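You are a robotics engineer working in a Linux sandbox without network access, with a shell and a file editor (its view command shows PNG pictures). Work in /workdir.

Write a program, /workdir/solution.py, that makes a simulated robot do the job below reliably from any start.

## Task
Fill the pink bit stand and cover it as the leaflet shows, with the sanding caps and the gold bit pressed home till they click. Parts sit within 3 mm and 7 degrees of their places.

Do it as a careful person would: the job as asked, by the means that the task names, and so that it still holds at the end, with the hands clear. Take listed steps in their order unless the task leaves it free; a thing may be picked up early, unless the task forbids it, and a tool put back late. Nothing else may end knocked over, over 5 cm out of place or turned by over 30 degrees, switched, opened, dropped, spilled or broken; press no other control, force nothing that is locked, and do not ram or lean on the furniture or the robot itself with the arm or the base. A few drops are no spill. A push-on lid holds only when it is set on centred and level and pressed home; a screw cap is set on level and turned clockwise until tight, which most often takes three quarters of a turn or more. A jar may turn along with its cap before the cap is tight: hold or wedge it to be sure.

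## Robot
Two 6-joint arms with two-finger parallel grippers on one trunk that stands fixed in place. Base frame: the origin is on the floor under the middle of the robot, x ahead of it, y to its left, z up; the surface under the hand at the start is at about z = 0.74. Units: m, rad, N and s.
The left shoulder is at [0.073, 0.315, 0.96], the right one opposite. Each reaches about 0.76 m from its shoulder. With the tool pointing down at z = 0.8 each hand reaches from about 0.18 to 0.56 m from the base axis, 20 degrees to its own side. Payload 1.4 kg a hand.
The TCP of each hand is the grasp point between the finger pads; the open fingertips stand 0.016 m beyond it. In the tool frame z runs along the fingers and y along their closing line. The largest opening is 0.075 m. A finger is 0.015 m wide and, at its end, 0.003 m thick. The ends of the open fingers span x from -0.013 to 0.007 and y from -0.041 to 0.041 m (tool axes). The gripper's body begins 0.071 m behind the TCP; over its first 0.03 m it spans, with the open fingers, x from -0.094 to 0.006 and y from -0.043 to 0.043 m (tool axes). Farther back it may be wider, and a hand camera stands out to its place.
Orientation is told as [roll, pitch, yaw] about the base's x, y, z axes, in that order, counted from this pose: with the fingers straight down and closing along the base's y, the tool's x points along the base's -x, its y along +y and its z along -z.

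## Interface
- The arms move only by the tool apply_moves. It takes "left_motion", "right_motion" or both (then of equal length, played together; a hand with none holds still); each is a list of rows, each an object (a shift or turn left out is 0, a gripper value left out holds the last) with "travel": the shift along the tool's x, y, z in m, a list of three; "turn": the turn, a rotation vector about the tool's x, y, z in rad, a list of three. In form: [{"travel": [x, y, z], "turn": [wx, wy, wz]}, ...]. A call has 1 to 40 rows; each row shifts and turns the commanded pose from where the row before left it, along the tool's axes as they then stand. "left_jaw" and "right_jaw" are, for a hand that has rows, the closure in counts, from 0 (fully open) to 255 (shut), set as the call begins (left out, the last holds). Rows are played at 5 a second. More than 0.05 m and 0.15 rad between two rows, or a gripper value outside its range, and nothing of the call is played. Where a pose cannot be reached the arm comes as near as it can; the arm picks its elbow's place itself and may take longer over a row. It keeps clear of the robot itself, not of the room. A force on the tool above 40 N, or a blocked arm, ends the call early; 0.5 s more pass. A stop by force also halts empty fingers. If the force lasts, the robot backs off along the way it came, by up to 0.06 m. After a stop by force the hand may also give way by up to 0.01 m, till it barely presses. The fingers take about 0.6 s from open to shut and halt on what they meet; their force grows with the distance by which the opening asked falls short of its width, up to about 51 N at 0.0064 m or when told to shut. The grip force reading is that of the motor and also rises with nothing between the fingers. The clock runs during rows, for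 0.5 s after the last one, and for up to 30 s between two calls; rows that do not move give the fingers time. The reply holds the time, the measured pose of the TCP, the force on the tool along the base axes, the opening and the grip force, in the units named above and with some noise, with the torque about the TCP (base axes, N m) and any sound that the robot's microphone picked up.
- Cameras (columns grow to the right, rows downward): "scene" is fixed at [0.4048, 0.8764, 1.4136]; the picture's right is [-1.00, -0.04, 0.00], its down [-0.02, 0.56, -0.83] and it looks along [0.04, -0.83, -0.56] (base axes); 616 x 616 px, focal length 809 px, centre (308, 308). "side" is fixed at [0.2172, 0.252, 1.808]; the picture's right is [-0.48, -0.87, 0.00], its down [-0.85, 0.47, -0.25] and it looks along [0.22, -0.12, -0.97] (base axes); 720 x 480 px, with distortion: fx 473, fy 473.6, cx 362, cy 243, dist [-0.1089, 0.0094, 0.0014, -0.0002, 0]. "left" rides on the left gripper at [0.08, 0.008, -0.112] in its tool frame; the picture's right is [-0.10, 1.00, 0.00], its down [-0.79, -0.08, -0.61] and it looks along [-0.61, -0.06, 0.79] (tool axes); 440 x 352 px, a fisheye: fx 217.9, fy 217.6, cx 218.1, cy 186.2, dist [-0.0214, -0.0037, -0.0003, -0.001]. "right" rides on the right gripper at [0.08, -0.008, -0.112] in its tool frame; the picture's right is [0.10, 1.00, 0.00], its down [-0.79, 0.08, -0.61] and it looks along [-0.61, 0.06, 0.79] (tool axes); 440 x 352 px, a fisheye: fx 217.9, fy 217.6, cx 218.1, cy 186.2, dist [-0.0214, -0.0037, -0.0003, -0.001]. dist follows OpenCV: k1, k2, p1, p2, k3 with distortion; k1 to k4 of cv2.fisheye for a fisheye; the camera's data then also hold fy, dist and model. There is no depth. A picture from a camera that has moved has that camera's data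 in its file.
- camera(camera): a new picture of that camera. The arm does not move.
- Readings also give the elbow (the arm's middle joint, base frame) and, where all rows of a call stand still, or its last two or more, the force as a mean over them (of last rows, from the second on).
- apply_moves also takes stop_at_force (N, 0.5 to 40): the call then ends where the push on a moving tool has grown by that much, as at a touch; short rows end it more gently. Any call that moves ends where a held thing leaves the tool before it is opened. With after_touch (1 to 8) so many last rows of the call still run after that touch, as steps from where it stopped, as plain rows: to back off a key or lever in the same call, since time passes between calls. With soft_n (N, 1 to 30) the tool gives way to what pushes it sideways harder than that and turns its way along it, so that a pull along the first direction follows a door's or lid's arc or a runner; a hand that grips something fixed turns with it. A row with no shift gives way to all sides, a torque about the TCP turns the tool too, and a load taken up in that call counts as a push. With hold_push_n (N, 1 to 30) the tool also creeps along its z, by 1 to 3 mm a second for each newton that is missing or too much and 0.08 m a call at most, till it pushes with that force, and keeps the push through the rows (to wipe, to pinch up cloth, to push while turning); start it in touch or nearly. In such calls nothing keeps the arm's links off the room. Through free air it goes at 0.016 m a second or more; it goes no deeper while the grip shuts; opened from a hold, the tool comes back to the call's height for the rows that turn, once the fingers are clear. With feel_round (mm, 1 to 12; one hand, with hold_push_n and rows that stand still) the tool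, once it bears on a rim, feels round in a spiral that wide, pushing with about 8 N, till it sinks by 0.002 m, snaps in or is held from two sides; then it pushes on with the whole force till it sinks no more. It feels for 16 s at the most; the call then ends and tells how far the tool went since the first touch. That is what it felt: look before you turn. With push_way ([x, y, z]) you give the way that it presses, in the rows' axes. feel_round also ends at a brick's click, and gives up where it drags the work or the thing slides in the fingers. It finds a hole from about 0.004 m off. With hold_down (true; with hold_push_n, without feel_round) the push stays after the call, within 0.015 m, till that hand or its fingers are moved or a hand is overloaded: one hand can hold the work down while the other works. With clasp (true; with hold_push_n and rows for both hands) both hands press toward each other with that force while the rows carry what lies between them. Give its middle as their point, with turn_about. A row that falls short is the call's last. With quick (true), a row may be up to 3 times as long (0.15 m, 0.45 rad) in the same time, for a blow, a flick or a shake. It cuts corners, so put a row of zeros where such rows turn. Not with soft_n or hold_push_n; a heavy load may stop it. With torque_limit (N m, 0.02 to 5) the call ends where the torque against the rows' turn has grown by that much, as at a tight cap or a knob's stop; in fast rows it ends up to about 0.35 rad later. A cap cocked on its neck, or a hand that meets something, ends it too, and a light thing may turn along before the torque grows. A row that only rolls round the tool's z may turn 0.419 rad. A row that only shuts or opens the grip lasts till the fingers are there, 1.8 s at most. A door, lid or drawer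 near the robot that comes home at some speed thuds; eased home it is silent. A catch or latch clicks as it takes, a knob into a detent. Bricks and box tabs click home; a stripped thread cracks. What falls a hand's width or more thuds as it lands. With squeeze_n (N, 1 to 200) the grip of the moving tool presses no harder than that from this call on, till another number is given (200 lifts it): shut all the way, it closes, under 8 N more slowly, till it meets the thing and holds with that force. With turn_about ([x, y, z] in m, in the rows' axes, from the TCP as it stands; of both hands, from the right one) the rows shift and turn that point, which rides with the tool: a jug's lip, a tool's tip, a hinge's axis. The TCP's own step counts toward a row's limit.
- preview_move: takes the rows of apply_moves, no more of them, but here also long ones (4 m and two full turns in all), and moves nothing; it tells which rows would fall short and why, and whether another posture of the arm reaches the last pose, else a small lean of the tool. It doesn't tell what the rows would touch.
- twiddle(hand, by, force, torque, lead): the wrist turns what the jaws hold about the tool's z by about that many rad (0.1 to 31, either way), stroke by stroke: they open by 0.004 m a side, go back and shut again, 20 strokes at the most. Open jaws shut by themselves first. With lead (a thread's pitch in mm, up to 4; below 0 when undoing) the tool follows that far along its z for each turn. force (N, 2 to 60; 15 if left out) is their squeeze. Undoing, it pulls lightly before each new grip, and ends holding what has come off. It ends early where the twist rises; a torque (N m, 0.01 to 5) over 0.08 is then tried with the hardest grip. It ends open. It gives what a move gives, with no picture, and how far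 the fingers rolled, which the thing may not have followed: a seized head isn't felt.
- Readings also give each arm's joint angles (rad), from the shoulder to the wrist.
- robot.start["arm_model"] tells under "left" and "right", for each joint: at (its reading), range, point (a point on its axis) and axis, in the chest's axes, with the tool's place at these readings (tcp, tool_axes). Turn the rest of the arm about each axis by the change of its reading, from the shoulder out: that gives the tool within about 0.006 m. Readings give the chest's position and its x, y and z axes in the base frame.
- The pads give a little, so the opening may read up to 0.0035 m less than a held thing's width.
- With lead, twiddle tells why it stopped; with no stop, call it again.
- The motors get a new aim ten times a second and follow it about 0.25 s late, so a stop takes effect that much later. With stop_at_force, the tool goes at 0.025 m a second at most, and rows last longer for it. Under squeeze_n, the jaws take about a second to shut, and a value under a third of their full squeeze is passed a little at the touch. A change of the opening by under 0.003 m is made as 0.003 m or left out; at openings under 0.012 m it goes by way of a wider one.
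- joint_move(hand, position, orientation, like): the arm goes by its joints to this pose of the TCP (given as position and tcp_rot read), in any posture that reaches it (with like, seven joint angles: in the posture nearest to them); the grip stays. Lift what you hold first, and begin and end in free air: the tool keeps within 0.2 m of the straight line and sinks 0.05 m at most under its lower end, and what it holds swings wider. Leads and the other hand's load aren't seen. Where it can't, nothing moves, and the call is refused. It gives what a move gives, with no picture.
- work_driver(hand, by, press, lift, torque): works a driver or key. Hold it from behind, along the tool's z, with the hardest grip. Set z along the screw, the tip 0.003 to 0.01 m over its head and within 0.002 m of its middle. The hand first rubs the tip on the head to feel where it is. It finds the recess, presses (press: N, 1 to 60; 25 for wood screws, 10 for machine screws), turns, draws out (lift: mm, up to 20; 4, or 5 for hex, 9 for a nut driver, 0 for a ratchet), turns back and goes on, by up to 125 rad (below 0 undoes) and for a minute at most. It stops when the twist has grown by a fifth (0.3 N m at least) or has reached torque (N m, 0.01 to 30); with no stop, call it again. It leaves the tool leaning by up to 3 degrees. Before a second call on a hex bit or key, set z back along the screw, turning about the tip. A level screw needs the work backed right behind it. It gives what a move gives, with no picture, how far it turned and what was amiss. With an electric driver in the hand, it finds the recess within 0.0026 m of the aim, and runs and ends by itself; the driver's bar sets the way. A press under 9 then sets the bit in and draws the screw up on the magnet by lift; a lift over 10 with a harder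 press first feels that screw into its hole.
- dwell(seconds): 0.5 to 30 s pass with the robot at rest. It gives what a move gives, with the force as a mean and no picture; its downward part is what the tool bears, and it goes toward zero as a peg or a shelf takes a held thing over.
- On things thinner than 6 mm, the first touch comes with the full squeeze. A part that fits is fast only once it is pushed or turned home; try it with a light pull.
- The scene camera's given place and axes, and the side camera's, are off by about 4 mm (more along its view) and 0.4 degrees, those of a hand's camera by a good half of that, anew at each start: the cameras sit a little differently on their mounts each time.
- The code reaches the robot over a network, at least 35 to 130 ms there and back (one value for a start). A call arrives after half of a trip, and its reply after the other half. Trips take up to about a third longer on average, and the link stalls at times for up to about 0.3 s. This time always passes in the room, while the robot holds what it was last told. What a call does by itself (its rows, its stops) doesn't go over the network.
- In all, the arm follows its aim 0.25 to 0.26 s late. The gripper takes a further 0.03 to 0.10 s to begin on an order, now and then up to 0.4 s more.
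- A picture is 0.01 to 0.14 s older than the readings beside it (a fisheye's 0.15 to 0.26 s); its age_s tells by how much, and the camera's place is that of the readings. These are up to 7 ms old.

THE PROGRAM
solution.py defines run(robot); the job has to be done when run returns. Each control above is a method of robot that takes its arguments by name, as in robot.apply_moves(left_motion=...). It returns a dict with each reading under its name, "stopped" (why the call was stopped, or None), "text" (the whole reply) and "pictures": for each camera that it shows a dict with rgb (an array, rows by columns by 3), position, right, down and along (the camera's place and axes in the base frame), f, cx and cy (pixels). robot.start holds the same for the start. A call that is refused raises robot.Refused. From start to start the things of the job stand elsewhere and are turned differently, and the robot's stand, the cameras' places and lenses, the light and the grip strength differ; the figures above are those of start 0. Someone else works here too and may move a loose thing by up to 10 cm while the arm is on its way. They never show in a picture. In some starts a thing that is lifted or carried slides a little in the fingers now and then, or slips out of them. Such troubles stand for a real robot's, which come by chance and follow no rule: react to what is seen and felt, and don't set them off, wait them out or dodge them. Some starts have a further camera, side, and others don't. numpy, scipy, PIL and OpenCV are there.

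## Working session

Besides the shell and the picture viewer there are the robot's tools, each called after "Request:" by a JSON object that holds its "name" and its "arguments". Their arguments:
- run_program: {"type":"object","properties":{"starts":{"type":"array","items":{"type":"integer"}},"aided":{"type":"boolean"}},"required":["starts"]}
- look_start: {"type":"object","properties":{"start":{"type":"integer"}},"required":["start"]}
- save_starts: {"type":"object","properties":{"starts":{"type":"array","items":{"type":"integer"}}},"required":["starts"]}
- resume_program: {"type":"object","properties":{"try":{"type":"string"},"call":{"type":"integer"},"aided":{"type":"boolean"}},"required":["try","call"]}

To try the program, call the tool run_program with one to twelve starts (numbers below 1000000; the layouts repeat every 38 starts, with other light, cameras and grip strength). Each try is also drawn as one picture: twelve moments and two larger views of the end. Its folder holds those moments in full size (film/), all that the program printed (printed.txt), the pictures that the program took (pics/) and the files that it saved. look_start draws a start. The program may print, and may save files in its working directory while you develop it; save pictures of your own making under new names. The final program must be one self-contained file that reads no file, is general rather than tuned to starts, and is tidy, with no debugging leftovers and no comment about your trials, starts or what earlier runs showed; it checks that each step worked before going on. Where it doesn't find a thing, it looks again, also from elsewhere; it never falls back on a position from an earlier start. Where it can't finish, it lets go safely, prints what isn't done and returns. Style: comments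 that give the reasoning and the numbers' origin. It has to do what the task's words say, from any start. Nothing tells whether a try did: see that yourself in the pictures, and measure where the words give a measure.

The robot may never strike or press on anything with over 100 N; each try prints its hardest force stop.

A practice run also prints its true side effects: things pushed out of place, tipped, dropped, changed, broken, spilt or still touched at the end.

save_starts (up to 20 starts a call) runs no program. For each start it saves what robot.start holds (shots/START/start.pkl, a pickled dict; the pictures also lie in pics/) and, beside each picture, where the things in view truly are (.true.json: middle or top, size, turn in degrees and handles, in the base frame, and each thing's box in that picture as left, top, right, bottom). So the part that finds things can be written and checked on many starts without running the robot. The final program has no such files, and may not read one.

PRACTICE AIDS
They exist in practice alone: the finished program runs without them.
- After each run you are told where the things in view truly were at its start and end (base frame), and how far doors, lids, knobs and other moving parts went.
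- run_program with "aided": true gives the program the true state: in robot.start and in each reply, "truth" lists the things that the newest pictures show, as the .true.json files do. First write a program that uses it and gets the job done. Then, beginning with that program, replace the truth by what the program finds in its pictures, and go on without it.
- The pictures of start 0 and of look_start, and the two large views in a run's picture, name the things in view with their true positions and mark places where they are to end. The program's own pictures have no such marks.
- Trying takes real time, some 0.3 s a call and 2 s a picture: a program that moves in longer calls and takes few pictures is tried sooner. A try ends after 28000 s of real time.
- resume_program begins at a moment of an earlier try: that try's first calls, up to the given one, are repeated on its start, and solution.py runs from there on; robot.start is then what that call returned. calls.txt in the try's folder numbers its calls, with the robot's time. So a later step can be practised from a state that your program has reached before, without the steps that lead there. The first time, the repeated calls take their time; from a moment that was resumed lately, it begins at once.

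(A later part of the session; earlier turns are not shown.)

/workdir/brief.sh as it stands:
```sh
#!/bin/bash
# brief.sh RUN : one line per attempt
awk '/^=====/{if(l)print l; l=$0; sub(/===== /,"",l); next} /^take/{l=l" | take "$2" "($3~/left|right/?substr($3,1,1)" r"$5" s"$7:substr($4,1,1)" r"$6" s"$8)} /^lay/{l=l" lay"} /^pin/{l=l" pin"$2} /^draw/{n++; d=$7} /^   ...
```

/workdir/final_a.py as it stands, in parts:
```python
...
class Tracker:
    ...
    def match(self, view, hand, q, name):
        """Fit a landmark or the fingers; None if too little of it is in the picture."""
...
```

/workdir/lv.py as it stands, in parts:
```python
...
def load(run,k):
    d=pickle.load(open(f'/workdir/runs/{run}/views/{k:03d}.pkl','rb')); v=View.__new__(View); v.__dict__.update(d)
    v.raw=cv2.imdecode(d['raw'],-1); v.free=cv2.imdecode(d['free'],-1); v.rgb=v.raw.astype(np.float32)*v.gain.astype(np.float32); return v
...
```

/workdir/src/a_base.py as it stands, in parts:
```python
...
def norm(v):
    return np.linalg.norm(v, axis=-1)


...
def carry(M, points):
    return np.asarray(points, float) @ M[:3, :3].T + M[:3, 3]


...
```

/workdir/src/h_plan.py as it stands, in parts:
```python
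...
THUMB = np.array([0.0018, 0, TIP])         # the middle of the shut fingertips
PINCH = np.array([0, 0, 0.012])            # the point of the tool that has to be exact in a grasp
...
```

```bash
cd /workdir; awk '/^===== purple 1/{p=1} /^===== red/{p=0} /^===== purple 2/{p=1} /^===== purple 6/{p=0} p' runs/048_start1150/log.txt | grep -v '^draw\|tray share\|look l  call' | cut -c1-200; cat lv.py
```

```text
===== purple 1 t 1374.1
  [v188 look l ts call 801]
  [v189 look l t call 803]
  [v190 look l t call 805]
  fit purple m0.79 [497, 283, 781] [0.0, 0.0, 1.0] err [ 0.5  0.6 -1.1] tilt 0
options [(np.float64(0.01), 'purple', True)]
take purple left risk 0.01 slant 3 w 12.0 open 30 z [0.05, -0.02, -1.0] foot [-1.2  0.  40.2] h [29.1]
pin 0.13 [-32.3 -31.7 -14.2] [ 0.6  0.4 -0.6]
  [v191 look r ts call 808]
  press [-0.2 -0.2 -6.1] 3.5 0
  press [ 0.9  1.4 -7.1] 3.3 0
  press [ 1.6  1.9 -7.4] 3.9 0
  press [ 2.5  2.2 -7.8] 4.8 0
  press [ 2.2  2.3 -8. ] 3.8 0
  press [ 2.   2.3 -9. ] 5.8 0
  press [ 2.2  2.1 -9.3] 5.8 0
  press [  1.3   2.2 -10.1] 7.2 0
  press [  1.1   2.2 -11. ] 8.8 0
  press [  1.2   1.5 -11.7] 9.2 0
  press [  0.9   1.1 -12.6] 13.1 0
  press [  1.5   1.2 -13.2] 13.7 0
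  press [  1.7   1.1 -13.9] 14.0 0
  press [  1.5   1.7 -14.5] 15.9 0
  press [  2.4   1.9 -14.8] 17.5 0
  [v192 look l ts call 832]
recheck 0.35 1.0 [ 4. -0.  0.] ['tray', 'stand']
miss [ 1.  -0.3  0.7] push -0.5
  [v193 down l  call 837]
  shut 6 12.2 5.4 [2.8, -0.8, -0.9] t 1430.0
  shut 200 10.3 45.5 [-4.1, -0.3, -0.8] t 1431.6
width 10.3 planned 12.0
  [v224 gauge r  call 907]
  gauge purple 0.77 foot shift [-7.9  0.   5.4] swing -2
goal risk 0.01 slant 1
   << 908 ['heard: thud, thud', 'stopped in row 6 (left hand): the held thing left the tool; the commanded pose is now the measured one'] stopped in row 6 (left hand): the held thing left the tool; th
!!!!! SETBACK the left arm stopped: stopped in row 6 (left hand): the held thing left the tool; the commanded pose is now the measured one
===== purple 2 t 1773.8
  [v236 look r st call 951]
  [v237 look r ts call 953]
  [v238 look r s call 955]
  [v239 look r st call 957]
  [v240 look r st call 959]
  [v241 look r st call 961]
  [v242 look r s call 963]
  [v243 look r st call 965]
  [v244 look r st call 967]
  [v245 look r st call 969]
  [v246 look r st call 971]
  fit purple m0.33 [436, -170, 772] [-0.54, 0.36, 0.76] err [-110.2 -206.5   15.3] tilt 90
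  [v247 look r st call 973]
  [v248 look r st call 975]
  [v249 look r  call 977]
  fit purple m0.39 [451, -219, 747] [-0.16, -0.98, 0.06] err [-100.1 -236.     0.3] tilt 90
options [(np.float64(1.99), 'purple', True), (np.float64(1.88), 'purple', False)]
!!!!! SETBACK no way to take the purple
===== purple 3 t 1843.2
  [v250 look r cp call 979]
  [v251 look r cpst call 981]
  [v252 look r pcs call 983]
lost purple
  [v253 look r cps call 985]
  [v254 look r cpst call 987]
  [v255 look r pc call 989]
  [v256 look r pcs call 991]
  fit purple m0.31 [462, -158, 745] [0.18, 0.98, -0.03] err [ -94.9 -203.8   -0.3] tilt 90
  [v257 look r st call 993]
  [v258 look r st call 995]
  [v259 look r st call 997]
  fit purple m0.32 [454, -215, 746] [-0.1, 0.99, 0.03] err [ -98.  -261.    -0.4] tilt 90
options [(np.float64(1.93), 'purple', True), (np.float64(1.96), 'purple', False)]
!!!!! SETBACK no way to take the purple
===== purple 4 t 1893.9
  [v260 look r cpst call 1000]
  [v261 look r pc call 1002]
  [v262 look r cpst call 1004]
lost purple
  [v263 look r cps call 1006]
  [v264 look r cps call 1008]
  [v265 look r pc call 1010]
  [v266 look r pst call 1012]
  [v267 look r cps call 1014]
  [v268 look r cps call 1016]
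  [v269 look r cp call 1018]
  [v270 look r st call 1020]
  [v271 look r st call 1022]
  [v272 look r st call 1024]
  fit purple m0.38 [456, -177, 746] [-0.07, 1.0, 0.02] err [ -97.1 -223.4   -0.7] tilt 90
  [v273 look r s call 1026]
  [v274 look r st call 1028]
  [v275 look r st call 1030]
lost purple
  [v276 look r cpst call 1032]
  [v277 look r cp call 1034]
  [v278 look r cp call 1036]
  [v279 look r cps call 1038]
  [v280 look r cps call 1040]
  [v281 look r pst call 1042]
  fit purple m0.33 [447, -336, 752] [-0.29, -0.94, 0.18] err [-102.3 -353.6    3.3] tilt 90
  [v282 look r c call 1044]
  [v283 look r cpst call 1046]
  [v284 look r p call 1048]
  fit purple m0.31 [460, -337, 746] [0.0, -1.0, 0.01] err [ -94.5 -354.3   -0.7] tilt 90
options [(np.float64(1.6), 'purple', True), (np.float64(0.77), 'purple', False)]
take purple right risk 0.67 slant 89 w 12.0 open 28 z [-0.02, 0.01, -1.0] foot [44.1  0.  12.5] h [0.6]
  [v285 look r  call 1050]
recheck 0.25 0.83 [-0.4  0.4  0. ] []
miss [ 0.5 -1.2 -2.4] push 18.7
  [v286 down r  call 1055]
  shut 6 4.9 3.7 [-1.8, -1.6, 16.2] t 2031.0
  shut 200 0.1 40.2 [0.3, -3.8, 16.4] t 2032.6
width 0.1 planned 12.0
!!!!! SETBACK the fingers did not close on the purple
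===== purple 5 t 2036.2
  [v287 look r p call 1061]
  [v288 look r cpst call 1063]
  [v289 look r cp call 1065]
lost purple
  [v290 look r pcs call 1067]
  [v291 look r cp call 1069]
  [v292 look r c call 1071]
  [v293 look r pst call 1073]
  fit purple m0.44 [461, -225, 746] [-0.01, -1.0, -0.04] err [ -92.3 -242.2    0.3] tilt 90
  [v294 look r cps call 1075]
  [v295 look r cpst call 1077]
  [v296 look r pcst call 1079]
  fit purple m0.38 [463, -223, 745] [0.04, -1.0, -0.04] err [ -91.2 -240.3   -0.3] tilt 90
options [(np.float64(2.12), 'purple', True), (np.float64(1.92), 'purple', False)]
!!!!! SETBACK no way to take the purple
"""load dev views: python lv.py RUN cols ids... [cover]"""
import sys,pickle,glob; sys.path.insert(0,'/workdir/src')
from k_job import *
from sv import show,sheet,crop
np.set_printoptions(precision=1,suppress=True,linewidth=170)
def load(run,k):
    d=pickle.load(open(f'/workdir/runs/{run}/views/{k:03d}.pkl','rb')); v=View.__new__(View); v.__dict__.update(d)
    v.raw=cv2.imdecode(d['raw'],-1); v.free=cv2.imdecode(d['free'],-1); v.rgb=v.raw.astype(np.float32)*v.gain.astype(np.float32); return v
def dots(im,uv,c=(0,255,0),s=1):
    for p in uv: cv2.circle(im,tuple(int(round(x*s+(s-1)/2)) for x in p),0,c,-1)
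if __name__=='__main__':
    ims=[]; ov=[a for a in sys.argv[3:] if a in LANDMARKS]
    for k in [int(a) for a in sys.argv[3:] if a.isdigit()]:
        v=load(sys.argv[1],k); im=show(v,False)
        for n in ov:
            if n in v.bodies and v.tag!='gauge': L=v.seen_from(v.bodies[n]); dots(im,L.project(LANDMARKS[n][0](L.eye).point))
        cv2.putText(im,f'{k} {v.tag} '+''.join(m[0] for m in v.marks),(5,340),0,0.6,(0,255,255),2); ims.append(im)
    sheet(ims,int(sys.argv[2]))
```

```bash
cd /workdir; OMP_NUM_THREADS=1 python lv.py 048_start1154 3 329 330 331 332 333 334; cat t_tray2.py; cat zoom.py
```

```text
import sys,glob,pickle,numpy as np
r='runs/'+sys.argv[1]; last=None
for f in sorted(glob.glob(r+'/views/*.pkl')):
    d=pickle.load(open(f,'rb')); b=d['bodies'].get('tray')
    if b is None: continue
    p=np.r_[b[:2,3]*1000,np.degrees(np.arctan2(b[1,0],b[0,0]))]
    if last is None or np.abs(p-last).max()>3: print(f[-7:-4],d['call'],p.round(0),end=' | '); last=p
print()
"""zoom.py RUN x,y,z half cols ids.. : crops round a true place"""
from lv import *
run=sys.argv[1]; p=np.array(eval(sys.argv[2]),float); half=float(sys.argv[3]); cols=int(sys.argv[4]); ims=[]
for k in sys.argv[5:]:
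    v=load(run,int(k)); P=carry(v.X,p) if v.X is not None else p
    im,f=crop(v,P,half,1300//cols)
    if 'tray' in v.bodies:
        for b in TRAY_BOXES: dots(im,f(box_balls(b.at(v.bodies['tray']),0.003)[:,:3]))
    cv2.putText(im,k,(3,15),0,0.5,(0,255,255),1); ims.append(im)
sheet(ims,cols)
```

View /workdir/view/a.png

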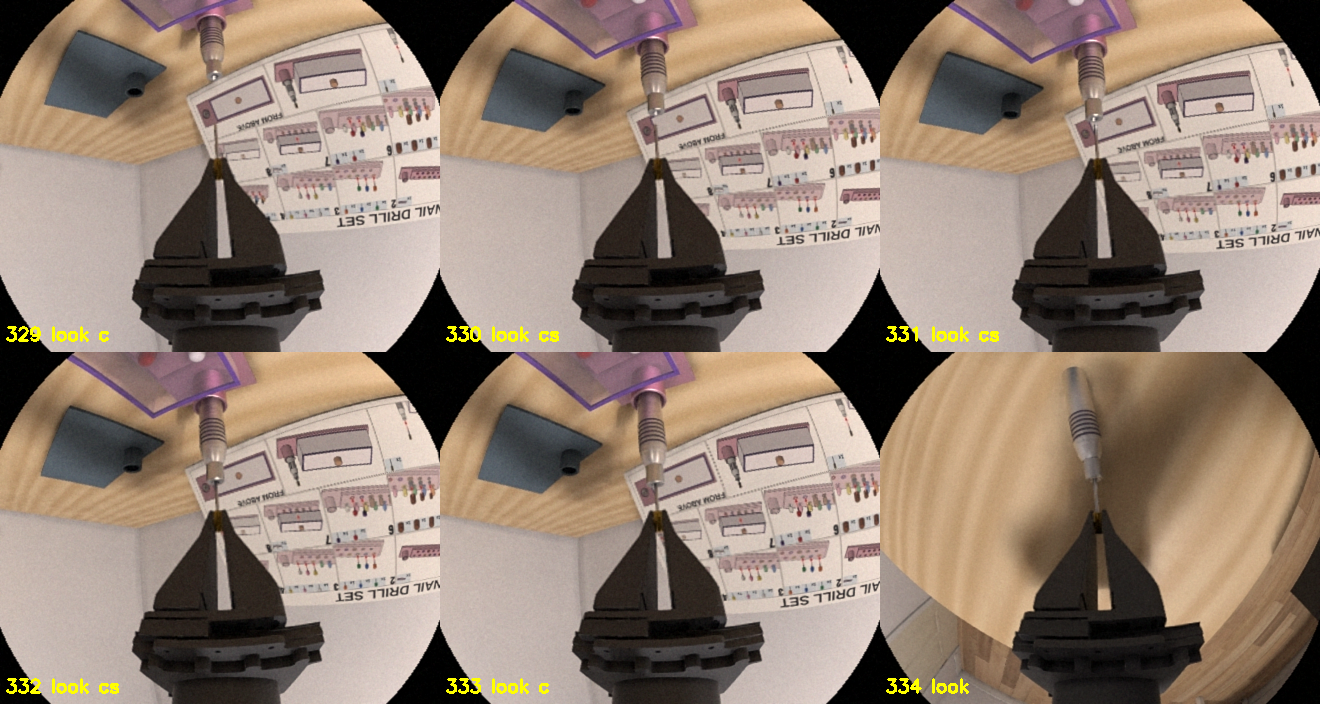

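```bash
cd /workdir; for r in runs/04[4-8]_*; do awk -v r=$r '/^=====/{g=($2=="gold")} g&&/^poke/{sub(/.*depth/,"d"); l=l" | "$0} g&&/snap|click/{l=l" CLICK"} g&&/^!!!!!/{l=l" !"} END{if(l)print substr(r,6), l}' $r/log.txt; done | sed 's/ lag / l/g; s/ push / F/g; s/d /d/g'
```

```text
044_start10  | d9.7 l1.3 F5.0  CLICK
044_start13  | d9.6 l1.4 F2.6  CLICK
044_start14  ! | d6.3 l4.7 F1.5  | d7.5 l3.5 F3.1  CLICK
044_start16  | d9.1 l1.9 F1.4  CLICK
044_start17  | d7.6 l3.4 F3.2  CLICK
044_start2  | d8.9 l2.1 F5.6  CLICK
044_start23  | d7.1 l3.9 F1.9  CLICK
044_start28  | d8.5 l2.5 F6.2  CLICK
044_start3  | d8.6 l2.4 F4.3  CLICK
044_start35  | d8.5 l2.5 F3.9  CLICK
044_start5  | d1.7 l1.3 F5.7  | d8.1 l2.9 F3.3  CLICK
045_start18  | d9.3 l1.7 F3.5  CLICK
045_start19  | d8.0 l3.0 F4.0  CLICK
045_start20  | d8.0 l3.0 F3.8  CLICK
045_start21  | d7.4 l3.6 F3.3  CLICK
045_start22  | d6.7 l4.3 F3.1  CLICK
045_start23  | d8.4 l2.6 F2.8  CLICK
045_start25  | d8.8 l2.2 F3.4  CLICK
045_start4  | d8.0 l3.0 F4.3  CLICK
045_start6  | d1.6 l4.1 F6.2  | d8.0 l3.0 F4.0  CLICK
046_start12  | d9.6 l1.4 F7.0  CLICK
046_start24  | d7.7 l3.3 F1.7  ! | d-0.1 l5.8 F2.5  | d-0.2 l5.9 F3.8  | d0.4 l5.3 F3.7  | d0.0 l5.6 F3.3  | d9.6 l1.4 F0.9  ! ! ! ! ! ! ! !
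046_start26  | d9.2 l1.8 F4.5  CLICK
046_start27  | d9.7 l1.3 F4.8  CLICK
046_start29  ! ! ! ! ! ! ! ! ! !
046_start3  | d7.5 l3.5 F5.2  CLICK
046_start30  | d7.4 l3.6 F3.3  CLICK
046_start31  | d9.0 l2.0 F5.3  CLICK
046_start32  ! ! ! ! ! ! ! ! ! ! ! !
046_start33  | d7.1 l3.9 F2.8  CLICK
046_start34  | d10.2 l0.8 F5.8  CLICK
047_start1000  | d9.7 l1.3 F4.4  CLICK
047_start1001  | d9.2 l1.8 F5.1  CLICK
047_start1002  | d6.4 l4.6 F1.3  | d7.4 l3.6 F2.9  CLICK
047_start1003  | d8.0 l3.0 F3.3  CLICK
047_start1004  | d-0.5 l3.5 F6.6  | d8.1 l2.9 F4.9  CLICK
047_start1005  | d8.4 l2.6 F3.7  CLICK
047_start24  | d8.2 l2.8 F3.9  CLICK
047_start25  | d10.0 l1.0 F5.7  CLICK
047_start29  | d8.5 l2.5 F4.7  CLICK
047_start32  | d8.8 l2.2 F7.5  CLICK
047_start36  | d9.2 l1.8 F4.2  CLICK
047_start37  | d9.1 l1.9 F4.1  CLICK
048_start1140  | d5.9 l2.4 F5.0  | d7.9 l3.1 F3.1  CLICK
048_start1142  | d7.9 l3.1 F2.2  CLICK
048_start1143  | d6.7 l4.3 F4.1  CLICK
048_start1144  | d8.1 l2.9 F2.8  CLICK
048_start1145  | d6.3 l2.1 F3.2  | d10.3 l0.7 F3.3  CLICK
048_start1146  | d9.4 l1.6 F7.0  CLICK
048_start1150  | d8.6 l2.4 F3.4  CLICK
048_start1152  | d7.6 l3.4 F3.7  CLICK
048_start1153  | d9.0 l2.0 F4.3  CLICK
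048_start1154  | d1.0 l4.7 F7.7  | d4.2 l4.2 F1.9  | d-0.2 l3.2 F6.2  ! ! ! ! ! ! ! ! !
048_start1160  | d6.8 l4.2 F1.8  CLICK
048_start1161  | d7.2 l3.8 F1.4  CLICK
```

```bash
cd /workdir; for s in 1140 1161 1160 1152; do python t_tray2.py 048_start$s; done; bash brief.sh 048_start1161 | head -14;  bash brief.sh 048_start1152 | head -14
```

```text
001 5 [492. 235.  -0.] | 023 86 [503. 255.   6.] | 047 159 [510. 259.  10.] | 048 168 [525. 261.   7.] | 088 321 [525. 266.  12.] | 090 332 [542. 277.  29.] | 103 386 [550. 285.  33.] | 104 388 [556. 291.  33.] | 105 397 [561. 294.  26.] | 121 448 [565. 299.  28.] | 141 488 [561. 303.  29.] | 187 580 [556. 305.  27.] | 190 586 [552. 304.  25.] | 262 765 [551. 303.  22.] | 
001 4 [486. 186.   4.] | 024 81 [488. 191.  11.] | 026 85 [484. 198.  14.] | 029 91 [482. 204.  21.] | 030 93 [479. 210.  28.] | 031 95 [481. 220.  41.] | 032 97 [480. 226.  52.] | 033 99 [467. 243.  81.] | 034 101 [460. 247.  88.] | 035 103 [456. 248.  92.] | 036 105 [451. 250.  97.] | 057 172 [455. 250.  95.] | 058 174 [456. 247.  97.] | 104 348 [451. 250.  99.] | 105 350 [454. 251.  97.] | 112 364 [451. 249.  98.] | 133 406 [448. 248.  99.] | 173 489 [444. 246.  99.] | 180 529 [442. 247. 102.] | 181 531 [446. 246.  97.] | 194 557 [453. 247.  96.] | 211 603 [452. 254.  94.] | 230 667 [454. 251.  94.] | 387 1296 [458. 252.  94.] | 
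001 4 [489. 190.  -4.] | 122 473 [491. 183. -15.] | 123 475 [494. 173. -27.] | 124 477 [495. 169. -31.] | 
001 5 [537. 292.  -3.] | 024 78 [541. 285. -14.] | 032 101 [539. 285. -21.] | 050 191 [535. 279. -19.] | 088 385 [535. 276. -23.] | 105 419 [533. 282. -19.] | 114 437 [533. 276. -23.] | 195 696 [537. 279. -24.] | 341 1297 [540. 282. -24.] | 383 1460 [541. 286. -25.] | 
green 1 t 81.6 | take green l r0.02 s0 pin0.18 draw20:41.5 p p seat
orange 1 t 376.0 | take orange l r0.15 s-89 lay
orange 2 t 512.4 | take orange l r0.09 s50 p p seat
blue 1 t 594.1 | take blue l r0.05 s-106 lay
blue 2 t 644.6 | take blue l r0.12 s54 p seat
white 1 t 712.5 | take white l r0.02 s25 !tray comes along !white has to be taken anew
yellow 1 t 748.5 !yellow is not to be found
white 2 t 1076.7 | take white l r0.04 s25 pin0.17 draw31:40.1 !white cannot be put in as it is held lay
pink 1 t 1433.0 | take pink l r0.15 s-88 lay
yellow 2 t 1511.5 | take yellow l r0.24 s56 !fingers did not close on the yellow
pink 2 t 1543.5 | take pink l r0.07 s53 p p seat
yellow 3 t 1619.7 | take yellow l r0.08 s-89 lay
yellow 4 t 1675.6 | take yellow l r0.17 s53 p seat
white 3 t 1747.8 | take white l r0.06 s51 p seat
green 1 t 84.4 | take green l r0.01 s0 pin0.34 SLIP draw9:9.7 !left arm stopped: stopped in row 7 (left han !green has to be taken anew
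orange 1 t 230.2 | take orange l r0.06 s-75 lay
green 2 t 321.4 | take green l r0.02 s-1 pin0.31 SLIP !left arm stopped: stopped in row 5 (left han !fingers did not close on the green
orange 2 t 394.1 | take orange l r0.06 s51 p p seat
blue 1 t 532.5 | take blue l r0.14 s60 p p p p p p seat
green 3 t 638.5 | take green l r0.03 s12 pin0.34 draw47:41.0 p seat
yellow 1 t 1139.2 | take yellow l r0.01 s-1 pin0.24 !right arm stopped: stopped in row 2 (right h
yellow 2 t 1234.6 | take yellow l r0.01 s8 pin0.22 draw36:42.3 p seat
white 1 t 1656.1 | take white l r0.01 s9 p seat
pink 1 t 1769.4 | take pink l r0.15 s-105 lay
pink 2 t 1814.9 | take pink l r0.07 s55 p seat
small mandrel 1 t 1879.9 | take small l r0.02 s20 p seat
medium mandrel 1 t 1942.2 | take medium l r0.05 s-93 lay
medium mandrel 2 t 1990.2 | take medium l r0.11 s60 p seat
```

```bash
cd /workdir; cat > t_pin2.py <<'EOF'
from lv import *
run=sys.argv[1]
for k in range(int(sys.argv[2]),int(sys.argv[3])):
    d=pickle.load(open(f'/workdir/runs/{run}/views/{k:03d}.pkl','rb')); b=d['bodies']['tray']
    print(k,d['call'],d['tag'],d['camera'][0],'L',carry(d['poses']['left'],PINCH)*1000,'R',carry(d['poses']['right'],THUMB)*1000,'tray',b[:2,3]*1000,round(np.degrees(np.arctan2(b[1,0],b[0,0]))))
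EOF
OMP_NUM_THREADS=1 python t_pin2.py 048_start1161 19 44; awk '/^===== green 1/{p=1} /^===== orange/{p=0} p' runs/048_start1161/log.txt | grep '^draw\|^pin\|press\|shut' | cut -c1-130 | head -50
```

```text
19 45 look l L [430.  165.4 837. ] R [ 275.3 -450.6  944. ] tray [485.6 186. ] 4
20 48 look r L [272.8 451.2 948.8] R [428.7 168.6 793.9] tray [485.6 186. ] 4
21 69 look l L [444.  200.7 805.5] R [430.6 170.4 746. ] tray [485.6 186. ] 4
22 76 down l L [446.2 205.4 771.5] R [430.6 170.5 746. ] tray [485.6 186. ] 4
23 79 look l L [447.4 205.3 770.5] R [430.8 170.3 746. ] tray [485.6 186. ] 4
24 81 look l L [446.5 205.8 772.5] R [430.9 170.1 745.9] tray [488.3 191.3] 11
25 83 look l L [446.6 205.6 774.9] R [431.4 169.5 745.9] tray [488.3 191.3] 11
26 85 look l L [446.1 205.9 777.2] R [431.9 168.7 745.8] tray [484.3 197.9] 14
27 87 look l L [445.8 205.5 780. ] R [432.  168.5 745.8] tray [484.3 197.9] 14
28 89 look l L [445.1 205.5 781.8] R [433.4 167.1 746.2] tray [484.3 197.9] 14
29 91 look l L [442.4 206.4 783.1] R [433.9 166.6 746.3] tray [481.6 204.1] 21
30 93 look l L [445.1 206.7 785.3] R [434.5 165.7 746.1] tray [479.4 209.7] 28
31 95 look l L [446.9 203.9 788. ] R [434.  166.2 746. ] tray [481.3 220.1] 41
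32 97 look l L [446.8 205.5 790.5] R [433.4 166.5 746. ] tray [480.2 225.5] 52
33 99 look l L [444.  205.4 792.8] R [433.4 166.6 746. ] tray [467.4 243.3] 81
34 101 look l L [442.4 204.9 794.1] R [433.4 166.6 746. ] tray [459.8 246.6] 88
35 103 look l L [442.  204.9 795.5] R [433.4 166.6 746. ] tray [455.6 247.8] 92
36 105 look l L [445.2 205.1 799.7] R [433.4 166.6 746. ] tray [451. 250.] 97
37 107 look l L [446.5 205.  802.8] R [433.3 166.7 746. ] tray [453.7 249. ] 97
38 109 look l L [446.  204.9 805.2] R [433.5 166.5 746. ] tray [453.3 249.1] 97
39 111 look l L [446.5 205.  807.7] R [433.4 166.6 746. ] tray [453.3 249. ] 97
40 113 look l L [446.8 204.9 810.1] R [433.4 166.6 746. ] tray [453.4 248.9] 97
41 115 look l L [446.5 205.3 812.7] R [433.3 166.6 746. ] tray [453.7 249.1] 96
42 117 look l L [446.3 205.3 815.9] R [433.3 166.7 746. ] tray [453.6 249.3] 96
43 126 gauge r L [295.2   4.2 923.1] R [ 274.6 -449.9  944.8] tray [453.6 249.2] 96
pin 0.18 [-16.6 -37.  -25.4] [ 0.8  0.3 -0.5]
  press [-0.4 -0.4 -4.2] 2.6 0
  press [ 2.   3.1 -4.6] 3.3 0
  press [ 1.1  3.3 -4.8] 3.7 0
  press [ 2.4  2.7 -5.6] 8.0 0
  press [ 1.4  2.5 -5.9] 5.1 0
  press [ 1.6  2.4 -6.2] 7.5 0
  press [ 1.4  2.  -6.1] 8.7 0
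  press [ 1.7  2.1 -6.1] 9.1 0
  press [ 1.8  2.1 -6.1] 10.5 0
  press [ 1.5  2.7 -6.5] 11.6 0
  press [ 1.3  2.3 -6.6] 10.5 0
  press [ 1.3  2.1 -6.7] 12.4 0
  press [ 1.   2.5 -6.7] 16.3 0
  shut 6 11.5 4.6 [-1.4, -0.1, 0.4] t 153.1
  shut 200 10.9 50.2 [1.8, -0.4, -0.1] t 154.6
draw t 155 ahead 0.0 drawn 0.0 F [1.8, -0.4, -0.1] pin 18.3 op 10.9 tilt 0.94 true [0.447, 0.207, 0.768] 1 ref [0.522, 0.182, 0.76
draw t 163 ahead -0.4 drawn 2.4 F [1.1, 0.0, -2.6] pin 18.1 op 10.9 tilt 0.79 true [0.445, 0.211, 0.77] 3 ref [0.519, 0.189, 0.766
draw t 172 ahead -0.8 drawn 5.2 F [1.7, 0.1, -1.1] pin 16.7 op 10.5 tilt 0.4 true [0.444, 0.213, 0.772] 3 ref [0.517, 0.191, 0.765
draw t 180 ahead -0.5 drawn 7.2 F [2.3, 0.1, -4.7] pin 19.4 op 10.5 tilt 0.38 true [0.443, 0.214, 0.774] 3 ref [0.516, 0.192, 0.76
draw t 188 ahead -0.9 drawn 10.4 F [1.6, -0.9, 1.4] pin 19.3 op 10.5 tilt 0.41 true [0.442, 0.213, 0.775] 3 ref [0.515, 0.192, 0.7
draw t 197 ahead -1.1 drawn 12.4 F [0.3, -0.9, -2.6] pin 16.5 op 10.5 tilt 0.62 true [0.441, 0.213, 0.776] 3 ref [0.516, 0.201, 0.
draw t 206 ahead 0.3 drawn 12.4 F [1.4, 0.3, -3.5] pin 18.6 op 10.5 tilt 0.86 true [0.438, 0.215, 0.777] 3 ref [0.514, 0.21, 0.766
draw t 214 ahead 0.7 drawn 14.1 F [1.2, 0.9, -5.7] pin 19.9 op 10.5 tilt 0.82 true [0.441, 0.215, 0.778] 1 ref [0.516, 0.229, 0.76
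draw t 222 ahead 1.9 drawn 15.6 F [0.5, -0.1, -4.8] pin 18.9 op 10.5 tilt 1.61 true [0.443, 0.212, 0.781] 1 ref [0.513, 0.242, 0.7
draw t 231 ahead 2.0 drawn 18.0 F [1.9, -0.2, -4.8] pin 19.1 op 10.5 tilt 1.95 true [0.443, 0.213, 0.783] 1 ref [0.491, 0.274, 0.7
draw t 240 ahead 3.6 drawn 18.7 F [-0.7, 0.7, -5.3] pin 18.7 op 10.5 tilt 2.46 true [0.439, 0.214, 0.785] 2 ref [0.48, 0.28, 0.769
draw t 248 ahead 3.9 drawn 19.7 F [-1.0, 0.2, -8.3] pin 19.3 op 10.2 tilt 2.81 true [0.437, 0.214, 0.786] 3 ref [0.473, 0.282, 0.7
draw t 256 ahead 6.0 drawn 19.1 F [0.2, 0.1, -8.3] pin 18.4 op 10.5 tilt 4.18 true [0.436, 0.213, 0.787] 4 ref [0.467, 0.283, 0.77
draw t 265 ahead 4.9 drawn 24.4 F [3.1, -1.5, -2.1] pin 19.1 op 10.9 tilt 3.78 true [0.44, 0.213, 0.792] 4 ref [0.469, 0.282, 0.77
draw t 273 ahead 4.4 drawn 27.9 F [1.6, -0.9, -0.7] pin 18.8 op 10.9 tilt 3.99 true [0.442, 0.213, 0.796] 3 ref [0.469, 0.282, 0.7
draw t 282 ahead 4.3 drawn 30.4 F [1.1, -0.3, -1.5] pin 18.2 op 10.5 tilt 3.72 true [0.441, 0.213, 0.798] 3 ref [0.47, 0.282, 0.77
draw t 290 ahead 4.3 drawn 33.0 F [0.2, 0.4, -1.5] pin 17.4 op 10.5 tilt 3.82 true [0.442, 0.213, 0.801] 3 ref [0.47, 0.282, 0.773
draw t 299 ahead 4.0 drawn 35.7 F [0.5, 0.7, -0.5] pin 17.3 op 10.5 tilt 3.57 true [0.442, 0.213, 0.803] 3 ref [0.47, 0.282, 0.773
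draw t 307 ahead 4.0 drawn 38.2 F [1.7, -1.1, -0.5] pin 18.2 op 10.5 tilt 3.57 true [0.442, 0.213, 0.806] 3 ref [0.47, 0.282, 0.77
draw t 316 ahead 3.9 drawn 41.5 F [1.8, -1.0, -0.4] pin 18.7 op 10.5 tilt 3.55 true [0.442, 0.213, 0.809] 3 ref [0.47, 0.282, 0.77
```

```bash
cd /workdir; awk '/^===== orange [1-4]/{p=1} /^===== (blue|orange 5)/{p=0} p' runs/048_start1140/log.txt | grep -v 'look\|fit\|share' | cut -c1-135 | awk '/press/{n++; l=$0; next} {if(n)print n" x "l; n=0; print}'
```

```text
===== orange 1 t 90.0
options [(np.float64(0.02), 'orange', True)]
take orange left risk 0.02 slant 1 w 12.0 open 21 z [0.01, 0.02, -1.0] foot [-1.1  0.  38. ] h [27.1]
pin 0.12 [-28.8 -36.7 -12.8] [ 0.5  0.6 -0.6]
16 x   press [  1.3   2.1 -11.2] 17.7 0
recheck 0.56 1.0 [2.4 1.2 0. ] ['tray']
miss [ 0.1  0.1 -0.5] push 0.9
  [v22 down l  call 74]
   << 75 ['stopped in row 9 (left hand): the held thing left the tool; the commanded pose is now the measured one'] stopped in row 9 (l
!!!!! SETBACK the left arm stopped: stopped in row 9 (left hand): the held thing left the tool; the commanded pose is now the measured 
   << 76 ['stopped in row 1 (left hand): the held thing left the tool; the commanded pose is now the measured one'] stopped in row 1 (l
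!!!!! SETBACK the left arm stopped: stopped in row 1 (left hand): the held thing left the tool; the commanded pose is now the measured 
  shut 6 0.1 39.5 [1.1, 0.5, 1.1] t 161.1
  shut 200 0.1 39.1 [1.4, 0.9, 0.2] t 162.7
width 0.1 planned 12.0
!!!!! SETBACK the fingers did not close on the orange
===== orange 2 t 172.8
options [(np.float64(0.01), 'orange', True)]
take orange left risk 0.01 slant 3 w 12.0 open 34 z [0.06, -0.02, -1.0] foot [ 0.  0. 38.] h [27.]
pin 0.13 [-23.8 -38.8 -12.4] [ 0.5  0.7 -0.5]
15 x   press [  1.1   1.2 -10.9] 16.3 0
recheck 0.54 1.0 [ 0.4 -0.   0. ] ['tray', 'stand']
miss [-0.  -0.4  0.6] push -1.1
  [v37 down l  call 138]
  shut 6 12.1 3.8 [-0.3, -0.1, 0.6] t 296.7
  shut 200 10.7 51.2 [-3.6, -0.4, -0.3] t 298.3
width 10.7 planned 12.0
draw t 298 ahead 0.0 drawn -0.0 F [-3.6, -0.4, -0.3] pin 15.0 op 10.7 tilt 0.48 true [0.502, 0.316, 0.767] 3 ref [0.535, 0.249, 0.765]
draw t 307 ahead 0.5 drawn -0.2 F [1.8, -0.9, -0.2] pin 15.1 op 10.7 tilt 0.71 true [0.502, 0.316, 0.767] 3 ref [0.535, 0.249, 0.765]
draw t 315 ahead 0.4 drawn 0.2 F [-3.9, 0.2, -0.7] pin 15.0 op 10.7 tilt 0.55 true [0.502, 0.316, 0.767] 3 ref [0.535, 0.249, 0.765]
draw t 324 ahead 1.2 drawn 0.1 F [-2.6, -0.4, -2.6] pin 14.1 op 10.7 tilt 0.77 true [0.502, 0.316, 0.768] 3 ref [0.535, 0.249, 0.766]
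draw t 332 ahead 1.7 drawn 0.5 F [-1.0, -0.3, -3.1] pin 15.2 op 10.7 tilt 0.91 true [0.502, 0.316, 0.768] 2 ref [0.535, 0.249, 0.766]
draw t 341 ahead 1.4 drawn 1.2 F [-0.7, 0.3, -2.6] pin 14.6 op 10.6 tilt 0.77 true [0.502, 0.317, 0.769] 2 ref [0.534, 0.249, 0.766]
draw t 350 ahead 1.7 drawn 1.7 F [0.7, -0.6, -6.1] pin 13.8 op 10.6 tilt 0.66 true [0.502, 0.317, 0.769] 2 ref [0.534, 0.25, 0.766]
draw t 358 ahead 1.9 drawn 2.1 F [-1.2, 0.1, -7.1] pin 14.1 op 10.6 tilt 0.87 true [0.502, 0.317, 0.77] 2 ref [0.535, 0.25, 0.766]
draw t 367 ahead 0.3 drawn 8.3 F [0.6, 1.0, -4.6] pin 14.4 op 11.4 tilt 0.25 true [0.505, 0.321, 0.769] 0 ref [0.542, 0.254, 0.766]
draw t 375 ahead 0.6 drawn 11.1 F [0.4, 1.7, -0.7] pin 11.8 op 10.6 tilt 1.04 true [0.519, 0.324, 0.767] 5 ref [0.556, 0.258, 0.766]
   << 160 ['stopped in row 12 (left hand): the held thing left the tool; the commanded pose is now the measured one'] stopped in row 12
!!!!! SETBACK the left arm stopped: stopped in row 12 (left hand): the held thing left the tool; the commanded pose is now the measured
!!!!! SETBACK the orange has to be taken anew
===== orange 3 t 618.0
options [(np.float64(0.01), 'orange', True)]
take orange left risk 0.01 slant -0 w 12.0 open 32 z [-0.0, 0.0, -1.0] foot [-2.   0.  37.7] h [27.2]
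pin 0.15 [-27.5 -38.5 -12.5] [ 0.5  0.7 -0.5]
19 x   press [  0.9   1.3 -13.4] 17.2 0
recheck 0.61 1.0 [ 1.2 -0.   0. ] ['tray']
miss [-0.2  0.   0.5] push -2.6
  [v86 down l  call 316]
  shut 6 12.0 7.5 [0.6, 0.5, -3.2] t 681.5
  shut 200 10.6 51.0 [2.5, 0.9, -0.5] t 683.1
width 10.6 planned 12.0
draw t 683 ahead 0.0 drawn -0.0 F [2.5, 0.9, -0.5] pin 13.9 op 10.6 tilt 0.45 true [0.517, 0.327, 0.768] 2 ref [0.556, 0.263, 0.765]
draw t 692 ahead 0.4 drawn 0.5 F [-0.4, 2.2, -1.5] pin 13.4 op 11.3 tilt 0.33 true [0.521, 0.329, 0.767] 1 ref [0.561, 0.263, 0.765]
draw t 700 ahead -0.2 drawn 2.3 F [-2.3, 2.1, 0.0] pin 12.7 op 11.0 tilt 0.41 true [0.52, 0.331, 0.767] 0 ref [0.571, 0.273, 0.766]
   << 324 ['stopped in row 35 (left hand): the held thing left the tool; the commanded pose is now the measured one'] stopped in row 35
!!!!! SETBACK the left arm stopped: stopped in row 35 (left hand): the held thing left the tool; the commanded pose is now the measured
!!!!! SETBACK the orange has to be taken anew
===== orange 4 t 718.7
options [(np.float64(0.02), 'orange', True)]
take orange left risk 0.02 slant 8 w 12.0 open 34 z [0.11, 0.07, -0.99] foot [ 2.8  0.  37.8] h [26.6]
pin 0.33 [ -17.  -102.2  -27.3] [ 0.6  0.4 -0.7]
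15 x   press [  2.8   0.7 -14.1] 17.3 0
recheck 0.42 1.0 [-0.  -1.2  0. ] ['tray']
miss [0.4 0.  0.4] push 1.2
  [v101 down l  call 381]
  shut 6 11.8 4.7 [0.8, 0.5, -0.4] t 819.1
  shut 200 11.6 51.0 [1.8, 0.5, -0.2] t 820.7
width 11.6 planned 12.0
draw t 821 ahead 0.0 drawn 0.0 F [1.8, 0.5, -0.2] pin 13.9 op 11.6 tilt 0.77 true [0.525, 0.347, 0.767] 2 ref [0.584, 0.297, 0.766]
draw t 829 ahead -0.1 drawn 1.2 F [2.3, 3.2, 0.0] pin 14.5 op 11.5 tilt 0.74 true [0.531, 0.353, 0.767] 2 ref [0.59, 0.304, 0.766]
draw t 838 ahead -0.1 drawn 2.7 F [-3.0, -0.3, 1.6] pin 15.0 op 11.0 tilt 1.37 true [0.532, 0.351, 0.767] 6 ref [0.591, 0.303, 0.766]
   << 389 ['stopped in row 20 (left hand): the held thing left the tool; the commanded pose is now the measured one'] stopped in row 20
!!!!! SETBACK the left arm stopped: stopped in row 20 (left hand): the held thing left the tool; the commanded pose is now the measured
!!!!! SETBACK the orange has to be taken anew
```

```bash
cd /workdir; for s in 1140 1145; do echo == $s; grep -B9 -A5 'passed its limit' runs/048_start$s/log.txt | grep -v 'share' | cut -c1-170 | head -18; done; echo == 1152; grep -B14 -A3 'blocked' runs/048_start1152/log.txt | cut -c1-150 | head -22; echo; bash brief.sh 048_start1145 | grep purple; awk '/^===== yellow 1/{p=1} /^===== white 2/{p=0} p' runs/048_start1161/log.txt | grep -v 'look' | cut -c1-150
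```

```text
== 1140
  [v317 look l t call 985]
  [v318 look l t call 987]
  fit small mandrel m0.62 [587, 298, 779] [0.0, 0.0, 1.0] err [-0.5 -0.3 -0.2] tilt 0
options [(np.float64(0.02), 'small mandrel', True)]
take small mandrel left risk 0.02 slant 16 w 6.6 open 23 z [0.28, -0.04, -0.96] foot [ 9.  0. 43.] h [31.9]
  [v319 look l ts call 989]
recheck 0.48 1.0 [-1.2  0.4  0. ] ['tray', 'stand']
miss [ 0.  -0.5  0.2] push -0.5
  [v320 down l  call 994]
   << 995 ['stopped in row 1 (left hand): the force on the tool passed its limit at 40 N (the readings are from after the stop); the commanded pose is now the measured on
!!!!! SETBACK the left arm stopped: stopped in row 1 (left hand): the force on the tool passed its limit at 40 N (the readings are from after the stop); the commanded pos
  shut 6 6.7 6.6 [-4.8, -1.5, 0.4] t 2639.2
  shut 200 6.4 50.7 [-1.6, 0.0, 0.3] t 2640.8
width 6.4 planned 6.6
  [v321 look l  call 999]
== 1145
  [v278 look l  call 1182]
draw t 2054 ahead 1.3 drawn 2.2 F [2.0, -1.1, -8.1] pin 14.5 op 10.3 tilt 0.42 true [0.491, 0.215, 0.781] 1 ref [0.566, -0.064, 0.765]
  [v279 look l  call 1184]
draw t 2062 ahead 1.4 drawn 2.7 F [2.7, -0.3, -9.0] pin 14.4 op 10.3 tilt 0.33 true [0.49, 0.216, 0.782] 0 ref [0.566, -0.064, 0.765]
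  [v280 look l  call 1186]
draw t 2070 ahead 1.7 drawn 3.2 F [3.8, -0.3, -9.6] pin 13.5 op 10.5 tilt 0.46 true [0.49, 0.217, 0.782] 0 ref [0.566, -0.064, 0.765]
   << 1187 ['stopped in row 2 (left hand): the force on the tool passed its limit at 40 N (the readings are from after the stop); the commanded pose is now the measured o
!!!!! SETBACK the left arm stopped: stopped in row 2 (left hand): the force on the tool passed its limit at 40 N (the readings are from after the stop); the commanded pos
   << 1189 ['heard: thud, thud'] None
!!!!! SETBACK the purple has to be taken anew
===== purple 3 t 2083.6
  [v281 look l ts call 1196]
  [v282 look l t call 1198]
== 1152
  press [ 2.1  1.9 -3.7] 3.2 0
  press [ 1.2  2.4 -3.6] 0.6 0
  press [ 2.1  2.1 -4.6] 4.5 0
  press [ 1.9  1.9 -5.3] 5.6 0
  press [ 1.   2.1 -5.6] 5.1 0
  press [ 1.7  1.3 -6.7] 8.5 0
  press [ 0.7  2.2 -7.9] 9.2 0
  press [ 2.   0.5 -8.9] 11.4 0
  press [ 1.9  1.  -9.5] 12.0 0
  press [ 0.8  2.1 -9.8] 11.3 0
  press [  1.4   2.1 -10.6] 13.1 0
  press [  2.    2.2 -11. ] 13.5 0
  press [  0.5   2.8 -11.1] 11.8 0
  press [  1.1   1.8 -11.5] 13.2 0
   << 547 ['stopped in row 2 (right hand): the arm was blocked (hand on something outside); the commanded pose is now the measured one'] stopped in ro
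!!!!! SETBACK the right arm stopped: stopped in row 2 (right hand): the arm was blocked (hand on something outside); the commanded pose is now the mea
===== yellow 2 t 1234.6
  [v148 look l t call 552]
  [v149 look l ts call 554]

purple 1 t 1575.6 | take purple l r0.04 s25 pin0.15 draw21:24.8 !pull does not free the purple !purple has to be taken anew
purple 2 t 1933.0 | take purple l r0.05 s25 pin0.12 draw10:3.2 !left arm stopped: stopped in row 2 (left han !purple has to be taken anew
purple 3 t 2083.6 | take purple l r0.03 s-87 lay
purple 4 t 2175.2 | take purple l r0.06 s51 p seat
===== yellow 1 t 748.5
lost yellow
  fit white m0.57 [412, 210, 785] [0.0, 0.0, 1.0] err [ 1.9 -1.6 -4.9] tilt 6
  fit small mandrel m0.53 [467, 283, 779] [0.0, 0.0, 1.0] err [ 1.7 -0.3 -4.7] tilt 7
  fit large mandrel m0.46 [409, 243, 787] [0.0, 0.0, 1.0] err [ 2.  -0.8 -6.8] tilt 8
  fit white m0.52 [413, 212, 780] [0.0, 0.0, 1.0] err [ 2.3 -0.3 -9.7] tilt 6
  fit medium cap m0.42 [581, 248, 751] [-0.29, 0.6, 0.74] err [-0.8  2.8  5.3] tilt 90
  fit small mandrel m0.40 [467, 283, 780] [0.0, 0.0, 1.0] err [ 1.6 -0.6 -4.2] tilt 7
  fit large mandrel m0.41 [410, 244, 784] [0.0, 0.0, 1.0] err [ 2.7 -0.1 -9.7] tilt 8
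  fit gold m0.42 [505, 255, 779] [0.0, 0.0, 1.0] 
  fit white m0.67 [410, 210, 783] [0.0, 0.0, 1.0] err [-0.2 -2.  -6.9] tilt 6
  fit red m0.56 [475, 219, 779] [0.0, 0.0, 1.0] err [ 0.6 -0.8 -4. ] tilt 8
  fit medium cap m0.48 [584, 245, 746] [0.61, 0.79, -0.03] err [1.5 0.4 0.5] tilt 90
  fit small mandrel m0.64 [418, 123, 768] [-0.44, 0.25, 0.86] err [ -41.5 -163.4  -14.2] tilt 7
  fit large mandrel m0.54 [408, 242, 784] [0.0, 0.0, 1.0] err [ 0.3 -2.  -9.5] tilt 8
  fit gold m0.53 [503, 255, 776] [0.0, 0.0, 1.0] 
  fit white m0.57 [408, 211, 787] [0.0, 0.0, 1.0] err [-2.1 -1.1 -2.9] tilt 6
  fit large mandrel m0.50 [406, 242, 784] [0.0, 0.0, 1.0] err [-1.5 -1.5 -9.4] tilt 8
  fit pink m0.45 [494, 324, 746] [-0.99, -0.15, -0.0] err [ 0.6 -2.6  0. ] tilt 90
  fit red m0.57 [473, 219, 780] [0.0, 0.0, 1.0] err [-1.1 -0.9 -3.7] tilt 8
  fit medium cap m0.54 [582, 245, 746] [0.58, 0.82, 0.0] err [-0.3 -0.   0.3] tilt 90
  fit large cap m0.45 [580, 207, 752] [0.1, 0.01, -0.99] 
  fit pink m0.53 [498, 329, 746] [1.0, 0.05, 0.02] err [-20.7  -0.6  -0. ] tilt 90
  fit white m0.66 [411, 209, 785] [0.0, 0.0, 1.0] err [ 0.9 -2.9 -5. ] tilt 6
  fit small mandrel m0.51 [437, 103, 743] [-0.22, 0.97, -0.07] err [ -25.2 -193.3  -25.5] tilt 7
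  fit medium mandrel m0.35 [473, 208, 770] [0.6, -0.06, -0.8] err [ 24.4 118.3  35. ] tilt 94
  fit small cap m0.61 [398, 127, 748] [-0.72, 0.3, 0.63] err [-7.1  4.2  3.3] tilt 90
  fit small mandrel m0.65 [415, 119, 763] [-0.32, 0.94, 0.08] err [ -46.1 -176.6   -8.1] tilt 7
  fit pink m0.52 [487, 326, 746] [-0.98, -0.17, -0.0] err [-6.6 -0.5  0. ] tilt 90
  fit white m0.60 [407, 209, 781] [0.0, 0.0, 1.0] err [-3.4 -3.2 -8.5] tilt 6
  fit red m0.54 [473, 218, 777] [0.0, 0.0, 1.0] err [-1.7 -1.5 -5.9] tilt 8
  fit small cap m0.57 [581, 246, 746] [0.38, 0.89, 0.24] err [175.9 123.1   1.4] tilt 90
  fit medium cap m0.27 [399, 130, 751] [-0.33, 0.54, 0.78] err [-183.3 -114.8    5.3] tilt 90
  fit large cap m0.31 [580, 207, 752] [0.0, 0.0, 1.0] 
  fit small mandrel m0.53 [462, 281, 777] [0.0, 0.0, 1.0] err [-3.2 -1.9 -7.1] tilt 7
  fit medium mandrel m0.42 [433, 103, 746] [0.32, -0.92, -0.24] err [-11.5  24.9   2.9] tilt 94
  fit large mandrel m0.58 [404, 240, 785] [0.0, 0.0, 1.0] err [-3.2 -3.3 -8.5] tilt 8
  fit gold m0.55 [500, 254, 776] [0.0, 0.0, 1.0] 
  fit large cap m0.42 [573, 208, 752] [-0.89, -0.2, 0.41] 
!!!!! SETBACK the yellow is not to be found
```

```bash
cd /workdir; cat > t_merit.py <<'EOF'
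import re,glob,numpy as np
T=[];F=[]
for r in sorted(glob.glob('runs/04[4-8]_*')):
    name=None; last=None
    for l in open(r+'/log.txt'):
        if l.startswith('====='): name=re.match(r'===== (\D+) \d',l).group(1); last=None
        m=re.match(r'  fit (\D+) m(\S+) (\[.*?\]) \[.*?\] err \[(.*?)\]',l)
        if m and m.group(1)==name: last=(float(m.group(2)),np.linalg.norm([float(x) for x in m.group(4).split()]),m.group(3))
        if l.startswith('options') and last:
            (T if last[1]<25 else F).append((last[0],name,r[5:],round(last[1]),last[2])); last=None
t=np.array([x[0] for x in T]); print(len(t),np.percentile(t,[0,0.5,1,2,5,10,25,50]).round(2))
for x in sorted(T)[:25]: print('T',x)
for x in sorted(F): print('F',x)
EOF
python t_merit.py
```

```text
1212 [0.3  0.33 0.39 0.44 0.54 0.58 0.64 0.71]
T (0.3, 'large mandrel', '044_start23', 21, '[534, 260, 749]')
T (0.3, 'small cap', '044_start14', 10, '[363, -348, 749]')
T (0.3, 'small cap', '044_start14', 11, '[349, -344, 756]')
T (0.31, 'white', '045_start12', 13, '[282, -18, 790]')
T (0.32, 'small cap', '044_start14', 5, '[347, -343, 750]')
T (0.33, 'small cap', '044_start14', 4, '[346, -347, 747]')
T (0.33, 'small cap', '044_start14', 6, '[360, -349, 747]')
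T (0.35, 'red', '047_start1004', 15, '[357, 401, 748]')
T (0.35, 'small mandrel', '046_start25', 6, '[300, 242, 760]')
T (0.36, 'small cap', '048_start1143', 5, '[374, -113, 783]')
T (0.37, 'small cap', '044_start14', 8, '[354, -404, 752]')
T (0.38, 'small mandrel', '046_start25', 5, '[301, 244, 760]')
T (0.39, 'pink', '047_start36', 3, '[459, -144, 780]')
T (0.39, 'small cap', '046_start26', 1, '[427, 90, 745]')
T (0.39, 'small cap', '047_start29', 2, '[487, 19, 745]')
T (0.41, 'pink', '044_start12', 6, '[350, -397, 747]')
T (0.41, 'purple', '044_start3', 4, '[507, 287, 746]')
T (0.42, 'medium mandrel', '046_start30', 3, '[543, 176, 750]')
T (0.43, 'large mandrel', '045_start24', 12, '[530, 411, 780]')
T (0.43, 'small cap', '046_start29', 2, '[487, 19, 745]')
T (0.43, 'small cap', '046_start29', 3, '[487, 19, 747]')
T (0.43, 'small cap', '047_start29', 2, '[488, 19, 745]')
T (0.44, 'large mandrel', '045_start24', 4, '[518, 429, 781]')
T (0.44, 'medium cap', '048_start1152', 6, '[474, 276, 755]')
T (0.44, 'white', '047_start1002', 11, '[342, 454, 743]')
F (0.3, 'small cap', '047_start1000', 153, '[359, 79, 780]')
F (0.31, 'large mandrel', '044_start23', 490, '[483, -225, 746]')
F (0.31, 'large mandrel', '044_start23', 672, '[453, -399, 754]')
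F (0.31, 'purple', '048_start1150', 224, '[460, -186, 745]')
F (0.31, 'purple', '048_start1150', 227, '[460, -189, 745]')
F (0.31, 'purple', '048_start1150', 367, '[460, -337, 746]')
F (0.31, 'small cap', '045_start25', 270, '[290, 9, 764]')
F (0.32, 'purple', '048_start1150', 279, '[454, -215, 746]')
F (0.32, 'small cap', '047_start1000', 133, '[355, 114, 745]')
F (0.32, 'small cap', '048_start1152', 120, '[495, 118, 745]')
F (0.33, 'purple', '048_start1150', 224, '[460, -186, 745]')
F (0.33, 'small cap', '046_start29', 129, '[405, -81, 747]')
F (0.34, 'large mandrel', '044_start23', 498, '[456, -233, 746]')
F (0.35, 'large mandrel', '044_start23', 356, '[446, -97, 766]')
F (0.35, 'small cap', '045_start25', 34, '[462, -88, 768]')
F (0.36, 'large mandrel', '044_start23', 387, '[420, -114, 748]')
F (0.36, 'large mandrel', '044_start23', 649, '[459, -400, 745]')
F (0.36, 'medium mandrel', '048_start1153', 367, '[549, 170, 750]')
F (0.36, 'small mandrel', '046_start25', 80, '[243, 300, 772]')
F (0.37, 'small cap', '045_start25', 262, '[286, -3, 767]')
F (0.37, 'small cap', '048_start1145', 197, '[416, 184, 744]')
F (0.38, 'large mandrel', '045_start24', 26, '[523, 446, 771]')
F (0.38, 'purple', '048_start1150', 257, '[463, -223, 745]')
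F (0.39, 'purple', '048_start1150', 256, '[451, -219, 747]')
F (0.41, 'medium mandrel', '046_start12', 30, '[575, 403, 745]')
F (0.49, 'small cap', '048_start1152', 165, '[312, -96, 749]')
F (0.52, 'small cap', '045_start25', 140, '[309, -246, 748]')
F (0.53, 'purple', '048_start1150', 255, '[461, -192, 745]')
F (0.54, 'small cap', '048_start1152', 71, '[405, -51, 746]')
F (0.56, 'small cap', '045_start25', 282, '[312, 37, 765]')
F (0.56, 'small cap', '045_start25', 283, '[310, 37, 767]')
F (0.59, 'yellow', '048_start1161', 28, '[376, 297, 746]')
F (0.6, 'medium mandrel', '048_start1153', 174, '[366, 243, 746]')
F (0.66, 'orange', '047_start1000', 27, '[584, 193, 746]')
```

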